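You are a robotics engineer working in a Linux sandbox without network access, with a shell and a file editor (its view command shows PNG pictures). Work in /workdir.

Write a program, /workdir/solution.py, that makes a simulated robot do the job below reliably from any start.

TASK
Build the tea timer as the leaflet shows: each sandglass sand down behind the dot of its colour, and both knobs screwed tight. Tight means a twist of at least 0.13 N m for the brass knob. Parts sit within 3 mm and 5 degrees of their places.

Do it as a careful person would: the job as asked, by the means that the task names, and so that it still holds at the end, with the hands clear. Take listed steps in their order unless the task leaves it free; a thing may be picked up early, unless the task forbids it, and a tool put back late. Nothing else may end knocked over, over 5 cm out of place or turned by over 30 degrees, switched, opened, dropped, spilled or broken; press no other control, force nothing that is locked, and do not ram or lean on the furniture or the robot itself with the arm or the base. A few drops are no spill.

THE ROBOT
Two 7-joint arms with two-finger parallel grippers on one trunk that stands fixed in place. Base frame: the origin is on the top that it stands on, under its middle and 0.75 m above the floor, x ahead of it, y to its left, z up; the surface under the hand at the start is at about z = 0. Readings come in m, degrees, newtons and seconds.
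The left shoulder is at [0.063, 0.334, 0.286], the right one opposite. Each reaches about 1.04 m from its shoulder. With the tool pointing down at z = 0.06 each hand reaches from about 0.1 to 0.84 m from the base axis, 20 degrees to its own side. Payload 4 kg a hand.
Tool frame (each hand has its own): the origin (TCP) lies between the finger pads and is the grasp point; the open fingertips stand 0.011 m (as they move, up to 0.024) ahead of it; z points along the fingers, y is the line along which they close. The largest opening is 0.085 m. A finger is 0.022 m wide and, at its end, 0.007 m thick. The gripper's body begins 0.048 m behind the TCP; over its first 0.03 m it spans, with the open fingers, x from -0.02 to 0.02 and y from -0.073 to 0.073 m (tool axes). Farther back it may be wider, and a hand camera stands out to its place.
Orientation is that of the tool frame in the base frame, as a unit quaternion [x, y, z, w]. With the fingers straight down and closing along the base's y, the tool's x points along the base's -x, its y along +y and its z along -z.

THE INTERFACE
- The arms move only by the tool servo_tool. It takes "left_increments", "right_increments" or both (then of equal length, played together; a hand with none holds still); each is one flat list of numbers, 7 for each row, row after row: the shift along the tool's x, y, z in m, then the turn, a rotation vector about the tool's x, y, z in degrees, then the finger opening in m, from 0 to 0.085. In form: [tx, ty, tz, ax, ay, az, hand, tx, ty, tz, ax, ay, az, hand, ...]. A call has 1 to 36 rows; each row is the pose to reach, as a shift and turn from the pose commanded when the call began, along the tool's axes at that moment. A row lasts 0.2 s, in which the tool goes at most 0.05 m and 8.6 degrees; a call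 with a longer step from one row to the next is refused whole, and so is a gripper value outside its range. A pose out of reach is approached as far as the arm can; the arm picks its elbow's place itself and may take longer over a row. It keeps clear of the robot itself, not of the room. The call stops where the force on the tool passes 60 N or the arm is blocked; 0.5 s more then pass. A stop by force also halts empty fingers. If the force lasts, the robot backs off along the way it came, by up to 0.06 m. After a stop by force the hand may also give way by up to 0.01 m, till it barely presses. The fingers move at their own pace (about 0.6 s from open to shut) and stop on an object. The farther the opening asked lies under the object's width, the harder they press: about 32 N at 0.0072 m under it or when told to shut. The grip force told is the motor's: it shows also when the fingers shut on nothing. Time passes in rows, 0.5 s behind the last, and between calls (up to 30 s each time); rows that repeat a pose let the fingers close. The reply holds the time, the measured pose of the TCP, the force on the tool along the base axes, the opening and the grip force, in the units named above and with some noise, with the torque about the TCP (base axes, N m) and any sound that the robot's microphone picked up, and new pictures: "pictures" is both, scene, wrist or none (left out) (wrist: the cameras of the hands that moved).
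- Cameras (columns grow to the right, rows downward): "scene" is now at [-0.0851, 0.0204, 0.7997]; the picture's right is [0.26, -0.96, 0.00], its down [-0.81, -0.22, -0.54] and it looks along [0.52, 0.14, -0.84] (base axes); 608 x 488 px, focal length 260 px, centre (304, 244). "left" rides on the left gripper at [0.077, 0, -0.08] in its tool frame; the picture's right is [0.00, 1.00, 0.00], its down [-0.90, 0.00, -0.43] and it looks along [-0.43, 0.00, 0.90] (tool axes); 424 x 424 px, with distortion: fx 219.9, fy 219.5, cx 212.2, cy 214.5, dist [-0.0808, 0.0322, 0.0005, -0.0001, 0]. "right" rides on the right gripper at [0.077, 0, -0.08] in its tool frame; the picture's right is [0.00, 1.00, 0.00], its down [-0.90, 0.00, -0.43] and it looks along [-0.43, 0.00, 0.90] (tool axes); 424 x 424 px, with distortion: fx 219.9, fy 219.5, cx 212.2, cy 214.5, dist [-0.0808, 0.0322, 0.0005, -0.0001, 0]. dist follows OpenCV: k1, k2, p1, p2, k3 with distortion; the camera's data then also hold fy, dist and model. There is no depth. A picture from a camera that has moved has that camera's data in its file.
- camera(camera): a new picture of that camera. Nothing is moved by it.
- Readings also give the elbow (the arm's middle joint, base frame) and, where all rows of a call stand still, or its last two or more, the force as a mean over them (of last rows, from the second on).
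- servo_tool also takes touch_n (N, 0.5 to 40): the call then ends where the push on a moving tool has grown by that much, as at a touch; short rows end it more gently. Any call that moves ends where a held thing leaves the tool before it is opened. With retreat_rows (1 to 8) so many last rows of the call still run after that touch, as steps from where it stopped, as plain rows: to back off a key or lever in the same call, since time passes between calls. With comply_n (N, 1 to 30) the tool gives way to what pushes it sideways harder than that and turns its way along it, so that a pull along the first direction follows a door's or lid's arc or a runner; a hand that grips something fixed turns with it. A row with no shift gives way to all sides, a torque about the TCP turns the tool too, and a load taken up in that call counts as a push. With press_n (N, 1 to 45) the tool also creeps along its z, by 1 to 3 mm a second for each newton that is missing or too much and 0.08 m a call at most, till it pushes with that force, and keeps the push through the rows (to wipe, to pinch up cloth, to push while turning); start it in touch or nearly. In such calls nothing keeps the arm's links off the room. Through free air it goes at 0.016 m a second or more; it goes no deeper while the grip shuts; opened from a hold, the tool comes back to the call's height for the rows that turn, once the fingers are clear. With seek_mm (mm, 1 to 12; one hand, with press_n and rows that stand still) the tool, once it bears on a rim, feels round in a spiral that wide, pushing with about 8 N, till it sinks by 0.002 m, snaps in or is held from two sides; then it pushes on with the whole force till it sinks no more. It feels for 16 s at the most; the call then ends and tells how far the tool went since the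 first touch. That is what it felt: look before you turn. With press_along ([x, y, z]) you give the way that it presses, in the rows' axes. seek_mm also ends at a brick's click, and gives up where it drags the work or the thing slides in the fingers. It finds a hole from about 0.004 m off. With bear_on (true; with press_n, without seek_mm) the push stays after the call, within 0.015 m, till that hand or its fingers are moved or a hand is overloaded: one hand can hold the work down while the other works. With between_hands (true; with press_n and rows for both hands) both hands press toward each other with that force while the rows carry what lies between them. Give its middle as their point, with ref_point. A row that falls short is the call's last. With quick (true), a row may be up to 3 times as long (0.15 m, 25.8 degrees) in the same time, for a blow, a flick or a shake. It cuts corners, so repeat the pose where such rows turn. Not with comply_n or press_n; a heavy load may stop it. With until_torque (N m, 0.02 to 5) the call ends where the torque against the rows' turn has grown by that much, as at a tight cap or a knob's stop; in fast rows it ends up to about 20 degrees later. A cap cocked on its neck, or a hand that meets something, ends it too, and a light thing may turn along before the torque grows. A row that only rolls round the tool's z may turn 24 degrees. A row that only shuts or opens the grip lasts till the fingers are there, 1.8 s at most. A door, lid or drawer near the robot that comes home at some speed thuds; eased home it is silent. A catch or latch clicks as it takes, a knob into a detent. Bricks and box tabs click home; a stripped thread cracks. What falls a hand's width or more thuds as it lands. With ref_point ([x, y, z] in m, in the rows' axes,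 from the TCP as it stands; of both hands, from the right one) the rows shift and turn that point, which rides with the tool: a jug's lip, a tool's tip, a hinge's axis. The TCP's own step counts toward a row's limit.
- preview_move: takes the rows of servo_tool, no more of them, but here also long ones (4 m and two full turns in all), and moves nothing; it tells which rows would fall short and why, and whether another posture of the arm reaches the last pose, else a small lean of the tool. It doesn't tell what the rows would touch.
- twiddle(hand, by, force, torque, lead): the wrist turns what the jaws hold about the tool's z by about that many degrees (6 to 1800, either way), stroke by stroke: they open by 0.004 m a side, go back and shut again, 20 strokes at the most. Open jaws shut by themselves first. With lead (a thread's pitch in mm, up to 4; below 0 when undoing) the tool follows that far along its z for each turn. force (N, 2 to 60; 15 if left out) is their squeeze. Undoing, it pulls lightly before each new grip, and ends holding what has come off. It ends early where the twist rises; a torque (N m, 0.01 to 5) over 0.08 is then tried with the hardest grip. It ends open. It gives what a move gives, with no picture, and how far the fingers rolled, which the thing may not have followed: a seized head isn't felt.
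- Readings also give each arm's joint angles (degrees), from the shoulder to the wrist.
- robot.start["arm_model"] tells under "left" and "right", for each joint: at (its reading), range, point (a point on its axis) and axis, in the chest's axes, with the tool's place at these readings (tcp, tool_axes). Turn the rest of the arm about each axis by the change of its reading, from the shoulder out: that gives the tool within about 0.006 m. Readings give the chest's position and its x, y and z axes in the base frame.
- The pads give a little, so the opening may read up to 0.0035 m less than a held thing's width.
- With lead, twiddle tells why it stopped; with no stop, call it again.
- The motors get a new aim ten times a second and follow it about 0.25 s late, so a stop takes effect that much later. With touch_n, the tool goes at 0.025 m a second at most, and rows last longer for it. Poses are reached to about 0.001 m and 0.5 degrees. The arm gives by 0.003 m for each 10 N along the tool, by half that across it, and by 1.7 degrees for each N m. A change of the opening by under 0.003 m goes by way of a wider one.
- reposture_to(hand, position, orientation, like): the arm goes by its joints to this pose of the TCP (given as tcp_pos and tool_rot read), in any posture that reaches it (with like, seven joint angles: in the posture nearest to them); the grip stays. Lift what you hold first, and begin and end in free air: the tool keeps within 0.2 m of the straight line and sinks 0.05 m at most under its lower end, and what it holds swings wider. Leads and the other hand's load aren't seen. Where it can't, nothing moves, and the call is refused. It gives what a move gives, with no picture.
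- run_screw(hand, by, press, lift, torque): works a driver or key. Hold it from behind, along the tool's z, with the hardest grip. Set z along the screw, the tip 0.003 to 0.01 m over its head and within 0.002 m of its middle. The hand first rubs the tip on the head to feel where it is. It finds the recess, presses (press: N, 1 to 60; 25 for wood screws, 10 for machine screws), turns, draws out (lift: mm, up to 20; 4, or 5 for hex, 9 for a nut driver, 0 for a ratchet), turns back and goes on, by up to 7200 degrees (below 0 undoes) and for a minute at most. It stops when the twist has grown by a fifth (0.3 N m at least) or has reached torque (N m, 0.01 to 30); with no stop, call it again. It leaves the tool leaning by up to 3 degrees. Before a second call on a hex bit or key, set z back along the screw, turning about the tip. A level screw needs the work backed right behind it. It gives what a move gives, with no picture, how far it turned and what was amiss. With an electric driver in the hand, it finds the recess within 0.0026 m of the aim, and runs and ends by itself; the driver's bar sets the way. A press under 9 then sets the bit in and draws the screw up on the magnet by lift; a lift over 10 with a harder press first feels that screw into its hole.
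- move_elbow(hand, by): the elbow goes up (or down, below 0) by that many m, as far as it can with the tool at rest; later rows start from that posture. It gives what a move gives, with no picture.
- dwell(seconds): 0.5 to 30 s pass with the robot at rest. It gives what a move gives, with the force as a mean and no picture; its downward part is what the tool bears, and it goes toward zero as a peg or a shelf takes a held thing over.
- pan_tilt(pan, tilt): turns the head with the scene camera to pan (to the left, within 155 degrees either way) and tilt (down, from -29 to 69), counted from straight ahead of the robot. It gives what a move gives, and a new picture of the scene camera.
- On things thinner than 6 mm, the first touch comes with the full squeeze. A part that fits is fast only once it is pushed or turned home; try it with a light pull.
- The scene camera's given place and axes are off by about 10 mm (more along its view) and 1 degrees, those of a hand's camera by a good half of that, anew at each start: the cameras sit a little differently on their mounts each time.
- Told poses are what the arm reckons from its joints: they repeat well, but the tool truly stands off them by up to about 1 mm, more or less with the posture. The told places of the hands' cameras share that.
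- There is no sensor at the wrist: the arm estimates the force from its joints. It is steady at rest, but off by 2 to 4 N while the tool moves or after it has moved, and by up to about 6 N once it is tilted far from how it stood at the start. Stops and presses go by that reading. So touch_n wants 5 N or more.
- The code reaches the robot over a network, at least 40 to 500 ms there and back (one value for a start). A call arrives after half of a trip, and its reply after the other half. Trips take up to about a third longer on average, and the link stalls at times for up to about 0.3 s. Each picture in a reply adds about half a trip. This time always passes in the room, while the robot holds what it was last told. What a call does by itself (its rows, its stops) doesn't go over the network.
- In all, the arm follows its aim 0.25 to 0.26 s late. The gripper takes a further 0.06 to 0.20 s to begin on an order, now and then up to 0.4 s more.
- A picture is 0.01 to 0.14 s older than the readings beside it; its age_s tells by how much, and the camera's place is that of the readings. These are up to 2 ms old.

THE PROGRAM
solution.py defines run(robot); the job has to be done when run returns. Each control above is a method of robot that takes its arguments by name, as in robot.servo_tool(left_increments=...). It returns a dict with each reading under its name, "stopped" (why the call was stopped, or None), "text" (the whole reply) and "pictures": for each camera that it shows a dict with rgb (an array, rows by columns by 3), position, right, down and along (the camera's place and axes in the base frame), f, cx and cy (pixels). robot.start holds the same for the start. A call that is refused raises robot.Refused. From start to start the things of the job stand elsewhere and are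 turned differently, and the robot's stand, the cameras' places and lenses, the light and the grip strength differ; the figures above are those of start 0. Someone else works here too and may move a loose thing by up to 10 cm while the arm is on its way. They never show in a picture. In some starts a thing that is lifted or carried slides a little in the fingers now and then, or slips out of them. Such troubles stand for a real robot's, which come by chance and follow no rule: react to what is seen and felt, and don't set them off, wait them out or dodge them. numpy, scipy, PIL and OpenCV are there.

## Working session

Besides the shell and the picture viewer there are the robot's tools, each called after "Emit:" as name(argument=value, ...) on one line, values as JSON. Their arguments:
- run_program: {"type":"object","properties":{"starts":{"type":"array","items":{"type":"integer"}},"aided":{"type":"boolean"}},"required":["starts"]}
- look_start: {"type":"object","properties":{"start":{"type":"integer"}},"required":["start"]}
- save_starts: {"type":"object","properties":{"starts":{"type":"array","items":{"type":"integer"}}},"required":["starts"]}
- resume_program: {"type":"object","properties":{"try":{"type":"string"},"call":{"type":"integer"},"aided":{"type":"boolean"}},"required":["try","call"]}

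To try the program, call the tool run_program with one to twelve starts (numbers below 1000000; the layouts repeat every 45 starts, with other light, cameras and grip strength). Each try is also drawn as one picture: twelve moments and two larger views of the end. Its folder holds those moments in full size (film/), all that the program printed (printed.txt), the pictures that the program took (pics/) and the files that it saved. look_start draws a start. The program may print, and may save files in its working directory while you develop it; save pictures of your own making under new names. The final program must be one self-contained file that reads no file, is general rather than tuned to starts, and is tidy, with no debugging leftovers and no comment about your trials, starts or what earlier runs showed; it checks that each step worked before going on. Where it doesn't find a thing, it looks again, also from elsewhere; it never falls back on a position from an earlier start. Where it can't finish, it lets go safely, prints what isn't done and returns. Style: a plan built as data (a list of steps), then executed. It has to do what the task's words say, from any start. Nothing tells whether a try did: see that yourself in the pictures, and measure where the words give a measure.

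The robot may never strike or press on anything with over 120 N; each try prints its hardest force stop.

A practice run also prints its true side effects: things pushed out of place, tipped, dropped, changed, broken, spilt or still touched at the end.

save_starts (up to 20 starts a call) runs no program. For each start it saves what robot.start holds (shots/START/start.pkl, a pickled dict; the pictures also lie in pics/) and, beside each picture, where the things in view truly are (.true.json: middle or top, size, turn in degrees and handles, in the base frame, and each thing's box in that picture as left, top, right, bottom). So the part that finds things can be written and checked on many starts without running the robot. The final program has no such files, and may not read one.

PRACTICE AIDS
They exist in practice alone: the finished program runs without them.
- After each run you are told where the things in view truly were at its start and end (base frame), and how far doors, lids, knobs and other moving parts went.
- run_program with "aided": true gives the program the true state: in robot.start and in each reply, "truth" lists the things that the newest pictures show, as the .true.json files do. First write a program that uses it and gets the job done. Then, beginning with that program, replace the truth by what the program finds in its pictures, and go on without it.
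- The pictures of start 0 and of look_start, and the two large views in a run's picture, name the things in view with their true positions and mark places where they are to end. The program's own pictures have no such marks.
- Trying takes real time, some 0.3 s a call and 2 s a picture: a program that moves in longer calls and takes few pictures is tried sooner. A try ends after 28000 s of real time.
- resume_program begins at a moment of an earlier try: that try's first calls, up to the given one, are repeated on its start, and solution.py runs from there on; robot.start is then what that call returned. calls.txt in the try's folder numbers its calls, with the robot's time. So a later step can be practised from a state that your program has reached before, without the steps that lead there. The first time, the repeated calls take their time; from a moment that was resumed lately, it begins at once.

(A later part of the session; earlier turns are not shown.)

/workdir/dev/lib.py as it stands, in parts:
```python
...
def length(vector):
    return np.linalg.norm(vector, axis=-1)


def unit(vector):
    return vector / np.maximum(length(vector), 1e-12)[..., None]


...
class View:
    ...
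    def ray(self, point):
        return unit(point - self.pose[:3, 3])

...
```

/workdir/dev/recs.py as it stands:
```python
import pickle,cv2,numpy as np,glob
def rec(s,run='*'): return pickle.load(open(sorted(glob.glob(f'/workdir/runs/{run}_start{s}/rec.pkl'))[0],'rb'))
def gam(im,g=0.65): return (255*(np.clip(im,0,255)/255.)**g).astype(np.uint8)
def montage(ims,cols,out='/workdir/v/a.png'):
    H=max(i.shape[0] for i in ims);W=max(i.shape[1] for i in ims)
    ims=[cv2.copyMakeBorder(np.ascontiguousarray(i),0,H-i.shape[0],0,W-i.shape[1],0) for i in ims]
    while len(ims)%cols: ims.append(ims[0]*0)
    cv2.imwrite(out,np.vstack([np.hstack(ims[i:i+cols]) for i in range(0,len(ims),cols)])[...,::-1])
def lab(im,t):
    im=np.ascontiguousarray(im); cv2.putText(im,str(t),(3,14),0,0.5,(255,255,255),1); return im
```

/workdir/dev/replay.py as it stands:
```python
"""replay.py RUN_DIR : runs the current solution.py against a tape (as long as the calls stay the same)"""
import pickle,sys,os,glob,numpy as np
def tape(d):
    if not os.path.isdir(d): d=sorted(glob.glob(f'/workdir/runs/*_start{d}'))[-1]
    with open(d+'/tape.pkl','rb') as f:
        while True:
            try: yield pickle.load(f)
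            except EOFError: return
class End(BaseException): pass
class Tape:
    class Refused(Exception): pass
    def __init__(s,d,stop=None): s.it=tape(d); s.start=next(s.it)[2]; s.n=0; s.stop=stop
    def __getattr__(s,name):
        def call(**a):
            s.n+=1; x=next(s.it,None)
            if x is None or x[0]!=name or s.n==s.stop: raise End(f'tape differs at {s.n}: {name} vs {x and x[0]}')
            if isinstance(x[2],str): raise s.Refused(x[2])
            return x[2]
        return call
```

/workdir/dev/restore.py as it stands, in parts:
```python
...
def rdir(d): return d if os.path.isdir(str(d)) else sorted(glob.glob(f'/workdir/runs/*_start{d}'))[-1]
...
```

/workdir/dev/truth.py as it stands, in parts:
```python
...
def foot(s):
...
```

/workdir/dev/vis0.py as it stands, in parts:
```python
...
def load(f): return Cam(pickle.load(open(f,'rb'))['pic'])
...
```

Emit:
run_program(starts=[2000,2001,2002,2003,2004,2005,2006,2007,2008,2009,2010,2011])

```text
start 2000: the program ran to its end; ended at 1427 s after 471 calls; force stops 0; side effects: none; picture: runs/018_start2000/film.png
truly, at the start (base frame, m): red sandglass middle [0.216, 0.385, 0.056], turned -80.0 degrees; green sandglass middle [0.236, 0.23, 0.048], turned 141.0 degrees; yellow sandglass middle [0.296, 0.461, 0.022], turned 2.0 degrees; turned pillar middle [0.289, -0.104, 0.05], turned -91.0 degrees; turned pillar middle [0.288, -0.189, 0.05], turned -91.0 degrees; walnut top plate middle [0.17, -0.147, 0.022], turned -91.0 degrees; brass knob middle [0.236, -0.103, 0.018], turned 179.0 degrees; brass knob middle [0.235, -0.188, 0.018], turned 179.0 degrees; kettle lid middle [0.456, -0.072, 0.207], turned to 80.0 degrees (shut 0.0, open 80.0); kettle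 lid button middle [0.452, -0.095, 0.148], slid to -0.0 (shut 0.0, open 0.003); earbud case lid middle [0.382, 0.546, 0.02], turned to -0.0 degrees (shut 0.0, open 100.0); bottle cap middle [0.65, 0.573, 0.174], turned -52.0 degrees; earbud case middle [0.382, 0.546, 0.007], turned -66.0 degrees; lipstick middle [0.424, 0.553, 0.006], turned -74.0 degrees; kettle base middle [0.512, 0.555, 0.015], turned -90.0 degrees; electric kettle middle [0.461, -0.04, 0.074], turned -99.0 degrees
truly, at the end (base frame, m): red sandglass middle [0.246, 0.061, 0.066], turned 116.0 degrees; green sandglass middle [0.245, 0.14, 0.066], turned 65.0 degrees; yellow sandglass middle [0.245, 0.101, 0.066], turned 64.0 degrees; turned pillar middle [0.245, 0.171, 0.066], turned 172.0 degrees; turned pillar middle [0.245, 0.027, 0.066], turned -23.0 degrees; walnut top plate middle [0.245, 0.1, 0.114], turned -90.0 degrees; brass knob middle [0.245, 0.172, 0.129], turned -170.0 degrees; brass knob middle [0.245, 0.028, 0.129], turned -141.0 degrees
truly, parts that move: kettle lid turns from 0 (shut) to 80 (open) degrees: 80 at the start, 80 to 80 on the way, 80 at the end; kettle lid button slides from 0 (shut) to 3 (open) mm: -0 at the start, -0 to -0 on the way, -0 at the end; earbud case lid turns from 0 (shut) to 100 (open) degrees: -0 at the start, -0 to -0 on the way, -0 at the end; kettle switch turns from 0 (shut) to 14 (open) degrees: 0 at the start, 0 to 0 on the way, 0 at the end
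The tea timer is built.

start 2001: the program ran to its end; ended at 1252 s after 431 calls; force stops 0; side effects: none; picture: runs/018_start2001/film.png
truly, at the start (base frame, m): red sandglass middle [0.238, 0.229, 0.056], turned -100.0 degrees; green sandglass middle [0.352, 0.163, 0.02], turned 86.0 degrees; yellow sandglass middle [0.324, 0.261, 0.057], turned -80.0 degrees; turned pillar middle [0.357, -0.187, 0.05], turned -85.0 degrees; turned pillar middle [0.364, -0.272, 0.05], turned -85.0 degrees; walnut top plate middle [0.243, -0.243, 0.022], turned -85.0 degrees; brass knob middle [0.317, -0.21, 0.018], turned 161.0 degrees; brass knob middle [0.327, -0.332, 0.013], turned -175.0 degrees; kettle lid middle [0.506, -0.172, 0.207], turned to 80.0 degrees (shut 0.0, open 80.0); kettle lid button middle [0.502, -0.195, 0.148], slid to -0.0 (shut 0.0, open 0.003); electric kettle middle [0.511, -0.14, 0.074], turned -99.0 degrees; kettle switch middle [0.501, -0.201, 0.016], turned to 0.0 degrees (shut 0.0, open 14.0); stoneware cup middle [0.468, -0.013, 0.035], turned 111.0 degrees; stoneware cup middle [0.469, 0.075, 0.035], turned 44.0 degrees; pillar board middle [0.296, -0.238, 0.012], turned -85.0 degrees; tea timer leaflet middle [0.682, 0.155, 0.147], turned -90.0 degrees
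truly, at the end (base frame, m): red sandglass middle [0.294, -0.039, 0.066], turned -176.0 degrees; green sandglass middle [0.295, 0.041, 0.066], turned -131.0 degrees; yellow sandglass middle [0.295, 0.001, 0.066], turned -170.0 degrees; turned pillar middle [0.295, 0.073, 0.066], turned -69.0 degrees; turned pillar middle [0.294, -0.072, 0.066], turned -102.0 degrees; walnut top plate middle [0.295, 0.0, 0.114], turned -90.0 degrees; brass knob middle [0.295, 0.072, 0.129], turned -164.0 degrees; brass knob middle [0.294, -0.072, 0.129], turned 180.0 degrees
truly, parts that move: kettle lid turns from 0 (shut) to 80 (open) degrees: 80 at the start, 80 to 80 on the way, 80 at the end; kettle lid button slides from 0 (shut) to 3 (open) mm: -0 at the start, -0 to -0 on the way, -0 at the end; kettle switch turns from 0 (shut) to 14 (open) degrees: 0 at the start, 0 to 0 on the way, 0 at the end; top desk drawer slides from 0 (shut) to 360 (open) mm: 0 at the start, 0 to 0 on the way, 0 at the end; earbud case lid turns from 0 (shut) to 100 (open) degrees: -0 at the start, -0 to -0 on the way, -0 at the end
The tea timer is built.

start 2002: the program ran to its end; ended at 1242 s after 473 calls; force stops 0; side effects: none; picture: runs/018_start2002/film.png
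truly, at the start (base frame, m): red sandglass middle [0.168, 0.326, 0.012], turned -134.0 degrees; green sandglass middle [0.166, 0.202, 0.02], turned 65.0 degrees; yellow sandglass middle [0.298, 0.24, 0.057], turned -91.0 degrees; turned pillar middle [0.307, -0.18, 0.05], turned -90.0 degrees; turned pillar middle [0.307, -0.265, 0.05], turned -90.0 degrees; walnut top plate middle [0.189, -0.226, 0.022], turned -90.0 degrees; brass knob middle [0.235, -0.152, 0.018], turned -88.0 degrees; brass knob middle [0.252, -0.317, 0.01], turned -14.0 degrees; kettle lid middle [0.456, -0.172, 0.207], turned to 80.0 degrees (shut 0.0, open 80.0); kettle lid button middle [0.452, -0.195, 0.148], slid to -0.0 (shut 0.0, open 0.003); electric kettle middle [0.461, -0.14, 0.074], turned -99.0 degrees; tea timer leaflet middle [0.635, 0.158, 0.147], turned -90.0 degrees; stoneware cup middle [0.419, 0.075, 0.035], turned 44.0 degrees; kettle switch middle [0.451, -0.201, 0.016], turned to 0.0 degrees (shut 0.0, open 14.0); stoneware cup middle [0.527, 0.079, 0.035], turned -90.0 degrees; sandglass board middle [0.243, 0.206, 0.008], turned -91.0 degrees
truly, at the end (base frame, m): red sandglass middle [0.245, -0.039, 0.066], turned -173.0 degrees; green sandglass middle [0.248, 0.041, 0.066], turned 3.0 degrees; yellow sandglass middle [0.246, 0.001, 0.066], turned -167.0 degrees; turned pillar middle [0.247, 0.073, 0.066], turned -46.0 degrees; turned pillar middle [0.245, -0.071, 0.066], turned -112.0 degrees; walnut top plate middle [0.246, 0.0, 0.114], turned -91.0 degrees; brass knob middle [0.247, 0.072, 0.129], turned -141.0 degrees; brass knob middle [0.245, -0.072, 0.129], turned -115.0 degrees
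truly, parts that move: kettle lid turns from 0 (shut) to 80 (open) degrees: 80 at the start, 80 to 80 on the way, 80 at the end; kettle lid button slides from 0 (shut) to 3 (open) mm: -0 at the start, -0 to -0 on the way, -0 at the end; kettle switch turns from 0 (shut) to 14 (open) degrees: 0 at the start, 0 to 0 on the way, 0 at the end; earbud case lid turns from 0 (shut) to 100 (open) degrees: -0 at the start, -0 to -0 on the way, -0 at the end
The tea timer is built.

start 2003: the program ran to its end; ended at 1400 s after 551 calls; force stops 0; side effects: none; picture: runs/018_start2003/film.png
truly, at the start (base frame, m): red sandglass middle [0.186, 0.276, 0.057], turned -96.0 degrees; green sandglass middle [0.266, 0.118, 0.048], turned 10.0 degrees; yellow sandglass middle [0.29, 0.26, 0.057], turned -96.0 degrees; turned pillar middle [0.308, -0.168, 0.05], turned -80.0 degrees; turned pillar middle [0.323, -0.251, 0.05], turned -80.0 degrees; walnut top plate middle [0.199, -0.232, 0.022], turned -80.0 degrees; brass knob middle [0.256, -0.177, 0.018], turned -170.0 degrees; brass knob middle [0.252, -0.227, 0.018], turned 99.0 degrees; kettle lid middle [0.456, -0.172, 0.207], turned to 80.0 degrees (shut 0.0, open 80.0); kettle lid button middle [0.452, -0.195, 0.148], slid to -0.0 (shut 0.0, open 0.003); electric kettle middle [0.461, -0.14, 0.074], turned -99.0 degrees; tea timer leaflet middle [0.632, 0.155, 0.147], turned -90.0 degrees; stoneware cup middle [0.419, 0.075, 0.035], turned 44.0 degrees; stoneware cup middle [0.418, -0.013, 0.035], turned 111.0 degrees; stoneware cup middle [0.527, 0.079, 0.035], turned -90.0 degrees; kettle switch middle [0.451, -0.201, 0.016], turned to 0.0 degrees (shut 0.0, open 14.0)
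truly, at the end (base frame, m): red sandglass middle [0.245, -0.04, 0.066], turned -50.0 degrees; green sandglass middle [0.244, 0.04, 0.066], turned -4.0 degrees; yellow sandglass middle [0.244, 0.001, 0.066], turned -125.0 degrees; turned pillar middle [0.244, 0.072, 0.066], turned -33.0 degrees; turned pillar middle [0.247, -0.072, 0.066], turned -32.0 degrees; walnut top plate middle [0.245, 0.0, 0.114], turned -89.0 degrees; brass knob middle [0.246, -0.072, 0.129], turned -111.0 degrees; brass knob middle [0.244, 0.072, 0.129], turned 135.0 degrees
truly, parts that move: kettle lid turns from 0 (shut) to 80 (open) degrees: 80 at the start, 80 to 80 on the way, 80 at the end; kettle lid button slides from 0 (shut) to 3 (open) mm: -0 at the start, -0 to -0 on the way, -0 at the end; kettle switch turns from 0 (shut) to 14 (open) degrees: 0 at the start, 0 to 0 on the way, 0 at the end; earbud case lid turns from 0 (shut) to 100 (open) degrees: -0 at the start, -0 to -0 on the way, -0 at the end
Try 1 to set a knob on the left rod: the brass knob is no longer where it was seen.
Try 2 to set a knob on the left rod: the brass knob slipped out of the fingers.
The tea timer is built.

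start 2004: the program ran to its end; ended at 1301 s after 453 calls; force stops 0; side effects: none; picture: runs/018_start2004/film.png
truly, at the start (base frame, m): red sandglass middle [0.317, 0.375, 0.057], turned -89.0 degrees; green sandglass middle [0.373, 0.208, 0.012], turned -1.0 degrees; yellow sandglass middle [0.398, 0.387, 0.056], turned 9.0 degrees; turned pillar middle [0.378, -0.102, 0.05], turned -93.0 degrees; turned pillar middle [0.373, -0.187, 0.05], turned -93.0 degrees; walnut top plate middle [0.258, -0.141, 0.022], turned -93.0 degrees; brass knob middle [0.324, -0.03, 0.01], turned 34.0 degrees; brass knob middle [0.316, -0.212, 0.018], turned -22.0 degrees; kettle lid middle [0.506, -0.072, 0.207], turned to 80.0 degrees (shut 0.0, open 80.0); kettle lid button middle [0.502, -0.095, 0.148], slid to -0.0 (shut 0.0, open 0.003); electric kettle middle [0.511, -0.04, 0.074], turned -99.0 degrees; stoneware cup middle [0.469, 0.087, 0.035], turned 111.0 degrees; kettle switch middle [0.501, -0.101, 0.016], turned to 0.0 degrees (shut 0.0, open 14.0); slate timer foot middle [0.295, 0.1, 0.065], turned -90.0 degrees; pillar board middle [0.31, -0.144, 0.012], turned -93.0 degrees; earbud case lid middle [0.432, 0.546, 0.02], turned to -0.0 degrees (shut 0.0, open 100.0)
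truly, at the end (base frame, m): red sandglass middle [0.295, 0.061, 0.066], turned 121.0 degrees; green sandglass middle [0.295, 0.141, 0.066], turned -56.0 degrees; yellow sandglass middle [0.296, 0.1, 0.066], turned -35.0 degrees; turned pillar middle [0.295, 0.173, 0.066], turned -138.0 degrees; turned pillar middle [0.295, 0.029, 0.066], turned -48.0 degrees; walnut top plate middle [0.295, 0.101, 0.114], turned -90.0 degrees; brass knob middle [0.295, 0.173, 0.129], turned 49.0 degrees; brass knob middle [0.295, 0.029, 0.129], turned -86.0 degrees
truly, parts that move: kettle lid turns from 0 (shut) to 80 (open) degrees: 80 at the start, 80 to 80 on the way, 80 at the end; kettle lid button slides from 0 (shut) to 3 (open) mm: -0 at the start, -0 to -0 on the way, -0 at the end; kettle switch turns from 0 (shut) to 14 (open) degrees: 0 at the start, 0 to 0 on the way, 0 at the end; earbud case lid turns from 0 (shut) to 100 (open) degrees: -0 at the start, -0 to -0 on the way, -0 at the end; top desk drawer slides from 0 (shut) to 360 (open) mm: 0 at the start, 0 to 0 on the way, 0 at the end
The tea timer is built.

start 2005: the program ran to its end; ended at 1552 s after 508 calls; force stops 0; side effects: none; picture: runs/018_start2005/film.png
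truly, at the start (base frame, m): red sandglass middle [0.271, 0.202, 0.019], turned 58.0 degrees; green sandglass middle [0.314, 0.05, 0.056], turned 31.0 degrees; yellow sandglass middle [0.303, 0.125, 0.02], turned 122.0 degrees; turned pillar middle [0.382, -0.302, 0.05], turned -91.0 degrees; turned pillar middle [0.38, -0.387, 0.05], turned -91.0 degrees; walnut top plate middle [0.263, -0.345, 0.022], turned -91.0 degrees; brass knob middle [0.308, -0.247, 0.01], turned 14.0 degrees; brass knob middle [0.327, -0.386, 0.018], turned 179.0 degrees; kettle lid middle [0.506, -0.272, 0.207], turned to 80.0 degrees (shut 0.0, open 80.0); kettle lid button middle [0.502, -0.295, 0.148], slid to -0.0 (shut 0.0, open 0.003); electric kettle middle [0.511, -0.24, 0.074], turned -99.0 degrees; kettle switch middle [0.501, -0.301, 0.016], turned to 0.0 degrees (shut 0.0, open 14.0); tea timer leaflet middle [0.682, 0.055, 0.147], turned -90.0 degrees; pillar board middle [0.316, -0.346, 0.012], turned -91.0 degrees; stoneware cup middle [0.468, -0.113, 0.035], turned 111.0 degrees; stoneware cup middle [0.577, -0.021, 0.035], turned -90.0 degrees
truly, at the end (base frame, m): red sandglass middle [0.296, -0.142, 0.066], turned 16.0 degrees; green sandglass middle [0.297, -0.062, 0.066], turned -15.0 degrees; yellow sandglass middle [0.297, -0.102, 0.066], turned -95.0 degrees; turned pillar middle [0.297, -0.03, 0.066], turned -2.0 degrees; turned pillar middle [0.295, -0.174, 0.066], turned -113.0 degrees; walnut top plate middle [0.296, -0.102, 0.114], turned -91.0 degrees; brass knob middle [0.298, -0.03, 0.129], turned -101.0 degrees; brass knob middle [0.295, -0.174, 0.129], turned 117.0 degrees
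truly, parts that move: kettle lid turns from 0 (shut) to 80 (open) degrees: 80 at the start, 80 to 80 on the way, 80 at the end; kettle lid button slides from 0 (shut) to 3 (open) mm: -0 at the start, -0 to -0 on the way, -0 at the end; kettle switch turns from 0 (shut) to 14 (open) degrees: 0 at the start, 0 to 0 on the way, 0 at the end; top desk drawer slides from 0 (shut) to 360 (open) mm: 0 at the start, 0 to 0 on the way, 0 at the end; earbud case lid turns from 0 (shut) to 100 (open) degrees: -0 at the start, -0 to -0 on the way, -0 at the end
The tea timer is built.

start 2006: the program ran to its end; ended at 1297 s after 423 calls; force stops 0; side effects: none; picture: runs/018_start2006/film.png
truly, at the start (base frame, m): red sandglass middle [0.227, 0.272, 0.057], turned -89.0 degrees; green sandglass middle [0.263, 0.115, 0.026], turned -55.0 degrees; yellow sandglass middle [0.332, 0.269, 0.057], turned -89.0 degrees; turned pillar middle [0.37, -0.185, 0.05], turned -86.0 degrees; turned pillar middle [0.376, -0.27, 0.05], turned -86.0 degrees; walnut top plate middle [0.256, -0.239, 0.022], turned -86.0 degrees; brass knob middle [0.306, -0.157, 0.018], turned -140.0 degrees; brass knob middle [0.334, -0.332, 0.013], turned 1.0 degrees; kettle lid middle [0.506, -0.172, 0.207], turned to 80.0 degrees (shut 0.0, open 80.0); kettle lid button middle [0.502, -0.195, 0.148], slid to -0.0 (shut 0.0, open 0.003); electric kettle middle [0.511, -0.14, 0.074], turned -99.0 degrees; kettle switch middle [0.501, -0.201, 0.016], turned to 0.0 degrees (shut 0.0, open 14.0); stoneware cup middle [0.469, -0.013, 0.035], turned 111.0 degrees; pillar board middle [0.308, -0.235, 0.012], turned -86.0 degrees; stoneware cup middle [0.568, -0.013, 0.035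], turned -23.0 degrees; tea timer leaflet middle [0.682, 0.155, 0.147], turned -90.0 degrees
truly, at the end (base frame, m): red sandglass middle [0.294, -0.039, 0.066], turned -118.0 degrees; green sandglass middle [0.293, 0.04, 0.066], turned 89.0 degrees; yellow sandglass middle [0.295, 0.001, 0.066], turned -133.0 degrees; turned pillar middle [0.293, 0.073, 0.066], turned -39.0 degrees; turned pillar middle [0.295, -0.072, 0.066], turned -69.0 degrees; walnut top plate middle [0.294, 0.0, 0.114], turned -89.0 degrees; brass knob middle [0.294, 0.073, 0.129], turned -60.0 degrees; brass knob middle [0.295, -0.071, 0.129], turned -21.0 degrees
truly, parts that move: kettle lid turns from 0 (shut) to 80 (open) degrees: 80 at the start, 80 to 80 on the way, 80 at the end; kettle lid button slides from 0 (shut) to 3 (open) mm: -0 at the start, -0 to -0 on the way, -0 at the end; kettle switch turns from 0 (shut) to 14 (open) degrees: 0 at the start, 0 to 0 on the way, 0 at the end; earbud case lid turns from 0 (shut) to 100 (open) degrees: -0 at the start, -0 to -0 on the way, -0 at the end; top desk drawer slides from 0 (shut) to 360 (open) mm: 0 at the start, 0 to 0 on the way, 0 at the end
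The tea timer is built.

start 2007: the program ran to its end; ended at 1176 s after 434 calls; force stops 0; side effects: none; picture: runs/018_start2007/film.png
truly, at the start (base frame, m): red sandglass middle [0.266, 0.263, 0.057], turned -91.0 degrees; green sandglass middle [0.318, 0.237, 0.056], turned 12.0 degrees; yellow sandglass middle [0.371, 0.257, 0.057], turned -91.0 degrees; turned pillar middle [0.335, -0.174, 0.05], turned -84.0 degrees; turned pillar middle [0.344, -0.258, 0.05], turned -84.0 degrees; walnut top plate middle [0.223, -0.231, 0.022], turned -84.0 degrees; brass knob middle [0.282, -0.179, 0.018], turned -174.0 degrees; brass knob middle [0.278, -0.293, 0.018], turned 16.0 degrees; kettle lid middle [0.506, -0.172, 0.207], turned to 80.0 degrees (shut 0.0, open 80.0); kettle lid button middle [0.502, -0.195, 0.148], slid to -0.0 (shut 0.0, open 0.003); tea timer leaflet middle [0.682, 0.155, 0.147], turned -90.0 degrees; bottle cap middle [0.7, 0.473, 0.174], turned -52.0 degrees; earbud case lid middle [0.432, 0.446, 0.02], turned to -0.0 degrees (shut 0.0, open 100.0); kettle base middle [0.562, 0.455, 0.015], turned -90.0 degrees; lipstick middle [0.474, 0.453, 0.006], turned -74.0 degrees; earbud case middle [0.432, 0.446, 0.007], turned -66.0 degrees
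truly, at the end (base frame, m): red sandglass middle [0.294, -0.04, 0.066], turned -120.0 degrees; green sandglass middle [0.293, 0.04, 0.066], turned -3.0 degrees; yellow sandglass middle [0.294, 0.001, 0.066], turned 180.0 degrees; turned pillar middle [0.292, 0.072, 0.066], turned -96.0 degrees; turned pillar middle [0.295, -0.072, 0.066], turned -141.0 degrees; walnut top plate middle [0.294, 0.0, 0.114], turned -89.0 degrees; brass knob middle [0.293, 0.072, 0.129], turned 149.0 degrees; brass knob middle [0.294, -0.072, 0.129], turned 28.0 degrees
truly, parts that move: kettle lid turns from 0 (shut) to 80 (open) degrees: 80 at the start, 80 to 80 on the way, 80 at the end; kettle lid button slides from 0 (shut) to 3 (open) mm: -0 at the start, -0 to -0 on the way, -0 at the end; earbud case lid turns from 0 (shut) to 100 (open) degrees: -0 at the start, -0 to -0 on the way, -0 at the end; kettle switch turns from 0 (shut) to 14 (open) degrees: 0 at the start, 0 to 0 on the way, 0 at the end; top desk drawer slides from 0 (shut) to 360 (open) mm: 0 at the start, 0 to 0 on the way, 0 at the end
The tea timer is built.

start 2008: the program ran to its end; ended at 1171 s after 438 calls; force stops 0; side effects: none; picture: runs/018_start2008/film.png
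truly, at the start (base frame, m): red sandglass middle [0.234, 0.233, 0.056], turned 53.0 degrees; green sandglass middle [0.299, 0.135, 0.048], turned -128.0 degrees; yellow sandglass middle [0.33, 0.255, 0.056], turned 150.0 degrees; turned pillar middle [0.339, -0.165, 0.05], turned -97.0 degrees; turned pillar middle [0.329, -0.249, 0.05], turned -97.0 degrees; walnut top plate middle [0.216, -0.196, 0.022], turned -97.0 degrees; brass knob middle [0.286, -0.159, 0.018], turned 173.0 degrees; brass knob middle [0.254, -0.276, 0.018], turned 79.0 degrees; kettle lid middle [0.506, -0.172, 0.207], turned to 80.0 degrees (shut 0.0, open 80.0); kettle lid button middle [0.502, -0.195, 0.148], slid to -0.0 (shut 0.0, open 0.003); electric kettle middle [0.511, -0.14, 0.074], turned -99.0 degrees; stoneware cup middle [0.469, -0.013, 0.035], turned 111.0 degrees; tea timer leaflet middle [0.682, 0.155, 0.147], turned -90.0 degrees; kettle switch middle [0.501, -0.201, 0.016], turned to 0.0 degrees (shut 0.0, open 14.0); stoneware cup middle [0.568, -0.013, 0.035], turned -23.0 degrees; stoneware cup middle [0.469, 0.075, 0.035], turned 44.0 degrees
truly, at the end (base frame, m): red sandglass middle [0.295, -0.04, 0.066], turned 39.0 degrees; green sandglass middle [0.294, 0.04, 0.066], turned 157.0 degrees; yellow sandglass middle [0.296, 0.0, 0.066], turned -176.0 degrees; turned pillar middle [0.294, 0.073, 0.066], turned -67.0 degrees; turned pillar middle [0.296, -0.072, 0.066], turned -35.0 degrees; walnut top plate middle [0.295, 0.0, 0.114], turned -90.0 degrees; brass knob middle [0.295, 0.072, 0.129], turned -143.0 degrees; brass knob middle [0.296, -0.072, 0.129], turned -158.0 degrees
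truly, parts that move: kettle lid turns from 0 (shut) to 80 (open) degrees: 80 at the start, 80 to 80 on the way, 80 at the end; kettle lid button slides from 0 (shut) to 3 (open) mm: -0 at the start, -0 to -0 on the way, -0 at the end; kettle switch turns from 0 (shut) to 14 (open) degrees: 0 at the start, 0 to 0 on the way, 0 at the end; top desk drawer slides from 0 (shut) to 360 (open) mm: 0 at the start, 0 to 0 on the way, 0 at the end; earbud case lid turns from 0 (shut) to 100 (open) degrees: -0 at the start, -0 to -0 on the way, -0 at the end
The tea timer is built.

start 2009: the program ran to its end; ended at 1214 s after 461 calls; force stops 0; side effects: none; picture: runs/018_start2009/film.png
truly, at the start (base frame, m): red sandglass middle [0.286, 0.282, 0.057], turned -91.0 degrees; green sandglass middle [0.329, 0.206, 0.057], turned -91.0 degrees; yellow sandglass middle [0.391, 0.275, 0.057], turned -91.0 degrees; turned pillar middle [0.356, -0.2, 0.05], turned -89.0 degrees; turned pillar middle [0.357, -0.285, 0.05], turned -89.0 degrees; walnut top plate middle [0.239, -0.247, 0.022], turned -89.0 degrees; brass knob middle [0.303, -0.201, 0.018], turned -179.0 degrees; brass knob middle [0.3, -0.266, 0.018], turned -143.0 degrees; kettle lid middle [0.506, -0.172, 0.207], turned to 80.0 degrees (shut 0.0, open 80.0); kettle lid button middle [0.502, -0.195, 0.148], slid to -0.0 (shut 0.0, open 0.003); electric kettle middle [0.511, -0.14, 0.074], turned -99.0 degrees; stoneware cup middle [0.469, 0.075, 0.035], turned 44.0 degrees; kettle switch middle [0.501, -0.201, 0.016], turned to 0.0 degrees (shut 0.0, open 14.0); sandglass board middle [0.335, 0.241, 0.008], turned -91.0 degrees; tea timer leaflet middle [0.682, 0.155,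 0.147], turned -90.0 degrees; stoneware cup middle [0.577, 0.079, 0.035], turned -90.0 degrees
truly, at the end (base frame, m): red sandglass middle [0.294, -0.039, 0.066], turned -161.0 degrees; green sandglass middle [0.294, 0.041, 0.066], turned -91.0 degrees; yellow sandglass middle [0.294, 0.001, 0.066], turned -138.0 degrees; turned pillar middle [0.295, 0.073, 0.066], turned -22.0 degrees; turned pillar middle [0.295, -0.071, 0.066], turned -23.0 degrees; walnut top plate middle [0.295, 0.001, 0.114], turned -90.0 degrees; brass knob middle [0.295, 0.072, 0.129], turned 143.0 degrees; brass knob middle [0.295, -0.072, 0.129], turned -97.0 degrees
truly, parts that move: kettle lid turns from 0 (shut) to 80 (open) degrees: 80 at the start, 80 to 80 on the way, 80 at the end; kettle lid button slides from 0 (shut) to 3 (open) mm: -0 at the start, -0 to -0 on the way, -0 at the end; kettle switch turns from 0 (shut) to 14 (open) degrees: 0 at the start, 0 to 0 on the way, 0 at the end; top desk drawer slides from 0 (shut) to 360 (open) mm: 0 at the start, 0 to 0 on the way, 0 at the end; earbud case lid turns from 0 (shut) to 100 (open) degrees: -0 at the start, -0 to -0 on the way, -0 at the end; middle desk drawer slides from 0 (shut) to 360 (open) mm: 0 at the start, 0 to 0 on the way, 0 at the end
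Try 1 to set a knob on the right rod: the brass knob is no longer where it was seen.
The tea timer is built.

start 2010: the program ran to its end; ended at 1284 s after 444 calls; force stops 0; side effects: none; picture: runs/018_start2010/film.png
truly, at the start (base frame, m): red sandglass middle [0.295, 0.331, 0.02], turned 58.0 degrees; green sandglass middle [0.248, 0.259, 0.056], turned -87.0 degrees; yellow sandglass middle [0.333, 0.34, 0.057], turned -103.0 degrees; turned pillar middle [0.364, -0.067, 0.05], turned -84.0 degrees; turned pillar middle [0.373, -0.152, 0.05], turned -84.0 degrees; walnut top plate middle [0.252, -0.124, 0.022], turned -84.0 degrees; brass knob middle [0.313, -0.043, 0.018], turned -178.0 degrees; brass knob middle [0.32, -0.157, 0.018], turned -174.0 degrees; kettle lid middle [0.506, -0.072, 0.207], turned to 80.0 degrees (shut 0.0, open 80.0); kettle lid button middle [0.502, -0.095, 0.148], slid to -0.0 (shut 0.0, open 0.003); earbud case lid middle [0.432, 0.546, 0.02], turned to -0.0 degrees (shut 0.0, open 100.0); electric kettle middle [0.511, -0.04, 0.074], turned -99.0 degrees; earbud case middle [0.432, 0.546, 0.007], turned -66.0 degrees; lipstick middle [0.475, 0.553, 0.006], turned -74.0 degrees; stoneware cup middle [0.469, 0.087, 0.035], turned 111.0 degrees; bottle cap middle [0.7, 0.573, 0.174], turned -52.0 degrees
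truly, at the end (base frame, m): red sandglass middle [0.295, 0.06, 0.066], turned -146.0 degrees; green sandglass middle [0.294, 0.14, 0.066], turned -141.0 degrees; yellow sandglass middle [0.294, 0.101, 0.066], turned -44.0 degrees; turned pillar middle [0.295, 0.172, 0.066], turned -129.0 degrees; turned pillar middle [0.295, 0.029, 0.066], turned -38.0 degrees; walnut top plate middle [0.295, 0.1, 0.114], turned -90.0 degrees; brass knob middle [0.295, 0.172, 0.129], turned 71.0 degrees; brass knob middle [0.295, 0.028, 0.129], turned 111.0 degrees
truly, parts that move: kettle lid turns from 0 (shut) to 80 (open) degrees: 80 at the start, 80 to 80 on the way, 80 at the end; kettle lid button slides from 0 (shut) to 3 (open) mm: -0 at the start, -0 to -0 on the way, -0 at the end; earbud case lid turns from 0 (shut) to 100 (open) degrees: -0 at the start, -0 to -0 on the way, -0 at the end; kettle switch turns from 0 (shut) to 14 (open) degrees: 0 at the start, 0 to 0 on the way, 0 at the end; top desk drawer slides from 0 (shut) to 360 (open) mm: 0 at the start, 0 to 0 on the way, 0 at the end
The tea timer is built.

start 2011: the program ran to its end; ended at 1209 s after 463 calls; force stops 0; side effects: none; picture: runs/018_start2011/film.png
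truly, at the start (base frame, m): red sandglass middle [0.242, 0.278, 0.057], turned -88.0 degrees; green sandglass middle [0.375, 0.03, 0.048], turned -180.0 degrees; yellow sandglass middle [0.347, 0.276, 0.057], turned -88.0 degrees; turned pillar middle [0.385, -0.181, 0.05], turned -90.0 degrees; turned pillar middle [0.386, -0.266, 0.05], turned -90.0 degrees; walnut top plate middle [0.268, -0.227, 0.022], turned -90.0 degrees; brass knob middle [0.337, -0.13, 0.013], turned -180.0 degrees; brass knob middle [0.325, -0.291, 0.018], turned -27.0 degrees; kettle lid middle [0.506, -0.172, 0.207], turned to 80.0 degrees (shut 0.0, open 80.0); kettle lid button middle [0.502, -0.195, 0.148], slid to -0.0 (shut 0.0, open 0.003); electric kettle middle [0.511, -0.14, 0.074], turned -99.0 degrees; tea timer leaflet middle [0.682, 0.155, 0.147], turned -90.0 degrees; stoneware cup middle [0.468, -0.013, 0.035], turned 111.0 degrees; kettle switch middle [0.501, -0.201, 0.016], turned to 0.0 degrees (shut 0.0, open 14.0); stoneware cup middle [0.469, 0.075, 0.035], turned 44.0 degrees; stoneware cup middle [0.577, 0.079, 0.035], turned -90.0 degrees
truly, at the end (base frame, m): red sandglass middle [0.295, -0.037, 0.066], turned -105.0 degrees; green sandglass middle [0.297, 0.042, 0.066], turned -136.0 degrees; yellow sandglass middle [0.295, 0.002, 0.066], turned -120.0 degrees; turned pillar middle [0.298, 0.074, 0.066], turned -47.0 degrees; turned pillar middle [0.294, -0.07, 0.066], turned -68.0 degrees; walnut top plate middle [0.296, 0.002, 0.114], turned -91.0 degrees; brass knob middle [0.298, 0.074, 0.129], turned -68.0 degrees; brass knob middle [0.293, -0.07, 0.129], turned -115.0 degrees
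truly, parts that move: kettle lid turns from 0 (shut) to 80 (open) degrees: 80 at the start, 80 to 80 on the way, 80 at the end; kettle lid button slides from 0 (shut) to 3 (open) mm: -0 at the start, -0 to -0 on the way, -0 at the end; kettle switch turns from 0 (shut) to 14 (open) degrees: 0 at the start, 0 to 0 on the way, 0 at the end; top desk drawer slides from 0 (shut) to 360 (open) mm: 0 at the start, 0 to 0 on the way, 0 at the end; earbud case lid turns from 0 (shut) to 100 (open) degrees: -0 at the start, -0 to -0 on the way, -0 at the end
The tea timer is built.
```

```bash
cd /workdir; cp solution.py dev/solution_018.py; ls runs/018_start2003 runs/018_start2003/film; ls runs/018_start2003/pics | tail -12; ls runs/018_start2003/pics | wc -l; tail -22 runs/018_start2003/calls.txt | cut -c1-220
```

```text
runs/018_start2003:
calls.txt
film
film.png
pics
printed.txt
solution.py

runs/018_start2003/film:
00_0s.png
01_47s.png
02_93s.png
03_142s.png
04_204s.png
05_289s.png
06_453s.png
07_628s.png
08_818s.png
09_956s.png
10_1188s.png
11_1400s.png
577_left.json
577_left.png
586_left.json
586_left.png
595_left.json
595_left.png
602_right.json
602_right.png
604_right.json
604_right.png
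607_right.json
607_right.png
302
530 1272.1 s camera
531 1273.1 s servo_tool
532 1276.5 s servo_tool
533 1341.1 s twiddle
534 1342.5 s servo_tool
535 1347.7 s reposture_to
536 1352.7 s reposture_to
537 1356.8 s reposture_to
538 1356.9 s camera
539 1358.0 s servo_tool
540 1361.4 s servo_tool
541 1378.4 s twiddle
542 1379.8 s servo_tool
543 1383.0 s reposture_to
544 1385.8 s reposture_to
545 1385.9 s camera
546 1389.2 s reposture_to
547 1389.3 s camera
548 1392.6 s reposture_to
549 1395.7 s reposture_to
550 1395.8 s camera
551 1400.1 s reposture_to
```

View /workdir/runs/018_start2003/film.png

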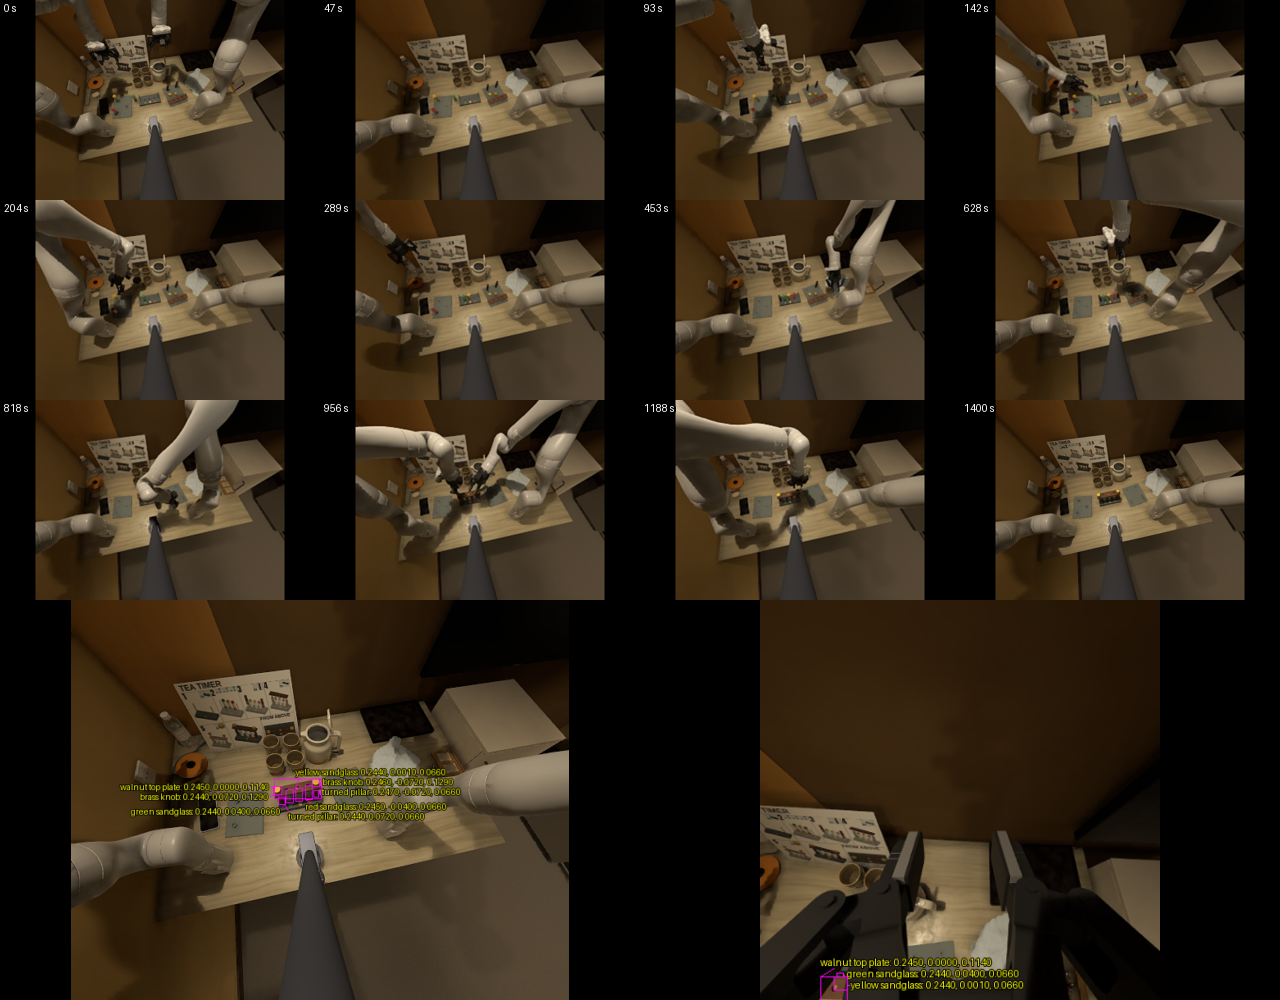

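```bash
cd /workdir && cat dev/t44.py; cat runs/018_start2003/pics/607_right.json; ls runs/018_start2003/pics | sort -n | tail -30 | grep png | tr '\n' ' '; sed -n 1,40p dev/restore.py | cut -c1-200
```

```text
"""t44.py dirs : the last close pictures of each run, cropped round the timer"""
from restore import *
import cv2
ims=[]
for d in sys.argv[1:]:
    T=full(d); S=snaps(d)[-1]; best=None
    for n in range(len(T)-1,len(T)-45,-1):
        name,a,r=T[n]
        if name!='camera': continue
        p=r['pictures'][a['camera']]; v=View(p,S['mounts'][a['camera']],[]); c=S['foot'][:3,3]+0.06*Z; ray=v.ray(c)
        sc=abs(ray@S['foot'][:3,0])+0.1*(ray[0]>0)
        if length(v.pose[:3,3]-c)>0.15 and (best is None or sc>best[0]): best=(sc,n,p,v,c)
    sc,n,p,v,c=best
    u=v.project(np.array([c,c+0.05*Z])); ang=np.degrees(np.arctan2(*(u[1]-u[0])*(1,-1)))
    M=cv2.getRotationMatrix2D(tuple(map(float,u[0])),ang,2.0*length(v.pose[:3,3]-c)/0.25); M[:,2]+=np.array([210,150])-u[0]
    ims.append(lab(cv2.warpAffine(np.ascontiguousarray(gam(p['rgb'])),M,(420,300),flags=cv2.INTER_CUBIC),f"{d.split('start')[-1]} call {n}"))
montage(ims,3)
{"position": [0.323, -0.2041, 0.2563], "right": [-0.865, -0.5017, 0.0028], "down": [-0.2446, 0.4266, 0.8707], "along": [-0.4381, 0.7525, -0.4918], "f": 219.9, "cx": 212.2, "cy": 214.5, "fy": 219.5, "dist": [-0.0808, 0.0322, 0.0005, -0.0001, 0], "model": "radial", "age_s": 0.017}533_left.png 537_left.png 538_right.png 542_right.png 552_right.png 562_right.png 569_left.png 571_left.png 573_left.png 577_left.png 586_left.png 595_left.png 602_right.png 604_right.png 607_right.png """restore(dir_or_start, name, n): a Job as it was at the first snapshot `name` with call number >= n, on the tape"""
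import pickle,os,glob,sys
import lib
from lib import *
from replay import tape,End
from recs import gam,lab,montage
np.set_printoptions(precision=1,suppress=True,linewidth=220)
BY={k.name:k for k in KINDS}
TN={'pillar':'turned pillar','top plate':'walnut top plate'}
def rdir(d): return d if os.path.isdir(str(d)) else sorted(glob.glob(f'/workdir/runs/*_start{d}'))[-1]
def snaps(d):
    out=[]
    with open(rdir(d)+'/snaps.pkl','rb') as f:
        while True:
            try: out.append(pickle.load(f))
            except EOFError: return out
_T={}
def full(d):
    d=rdir(d)
    if d not in _T: _T.clear(); _T[d]=list(tape(d))
    return _T[d]
class Play:
    class Refused(Exception): pass
    def __init__(s,T,n): s.T=T; s.n=n; s.start=T[0][2]
    def __getattr__(s,name):
        def call(**a):
            s.n+=1; x=s.T[s.n] if s.n<len(s.T) else None
            if x is None or x[0]!=name: raise End(f'tape differs at {s.n}: {name} vs {x and x[0]}')
            if isinstance(x[2],str): raise s.Refused(x[2])
            return x[2]
        return call
def seat_of(t): return Seat(BY[t[0]],*t[1:])
def apply(job,S):
    b=job.bench
    for h in HANDS: b.mounts[h][:]=S['mounts'][h]
    b.room=[Solid(*x) for x in S['room']]; b.unseen=[Solid(*x) for x in S['unseen']]; b.foot=S['foot']; b.colours=S['colours']
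    b.unused=[BY[k] for k in S['unused']]; b.loose=[Sighting(BY[x[0]],*x[1:]) for x in S['loose']]
    b.built={seat_of(x)[:2]:seat_of(x) for x in S['built']}
    job.last_place=S['last']; job.origin=S.get('origin'); job.correction=S.get('correction'); job.rig.opening=dict(S['opening'])
    if S['held']: job.hold(S['held'][0],BY[S['held'][1]],S['held'][2])
```

```bash
cd /workdir && cat > dev/t47.py <<'E'
"""t47.py rundirs : close-up of the row from the program's own late pictures (no tape needed)"""
from restore import *
import cv2,json
from PIL import Image
ims=[]
for d in sys.argv[1:]:
    d=rdir(d); fs=sorted(glob.glob(d+'/pics/*.json'),key=lambda f:int(os.path.basename(f).split('_')[0]))[-14:]
    s=int(d.split('start')[-1])%45
    import truth; F=truth.foot(s); c=np.array([F[0],F[1],0.06]) if np.ndim(F)==1 else F[:3,3]*(1,1,0)+0.06*Z
    best=None
    for f in fs:
        p=json.load(open(f)); pos=np.array(p['position']); ray=unit(c-pos); R=np.array([p['right'],p['down'],p['along']])
        sc=abs(ray[0])+0.25*(ray[0]>0)-0.3*(length(c-pos)<0.15)-(R[2]@ray<0.8)
        if best is None or sc>best[0]: best=(sc,f,p,pos,R)
    sc,f,p,pos,R=best
    pr=lambda x:(lambda q:np.array([p['cx']+p['f']*q[0]/q[2],p['cy']+p['f']*q[1]/q[2]]))(R@(x-pos))
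    u=np.array([pr(c),pr(c+0.05*Z)]); ang=np.degrees(np.arctan2(*(u[1]-u[0])*(1,-1)))
    M=cv2.getRotationMatrix2D(tuple(map(float,u[0])),ang,2.0*length(pos-c)/0.25); M[:,2]+=np.array([210,150])-u[0]
    rgb=np.array(Image.open(f[:-5]+'.png').convert('RGB'))
    ims.append(lab(cv2.warpAffine(np.ascontiguousarray(gam(rgb)),M,(420,300),flags=cv2.INTER_CUBIC),f"{d.split('start')[-1]} {os.path.basename(f)[:-5]}"))
montage(ims,3)
E
cd dev && python t47.py ../runs/018_start20* && echo ok
```

```text
ok
```

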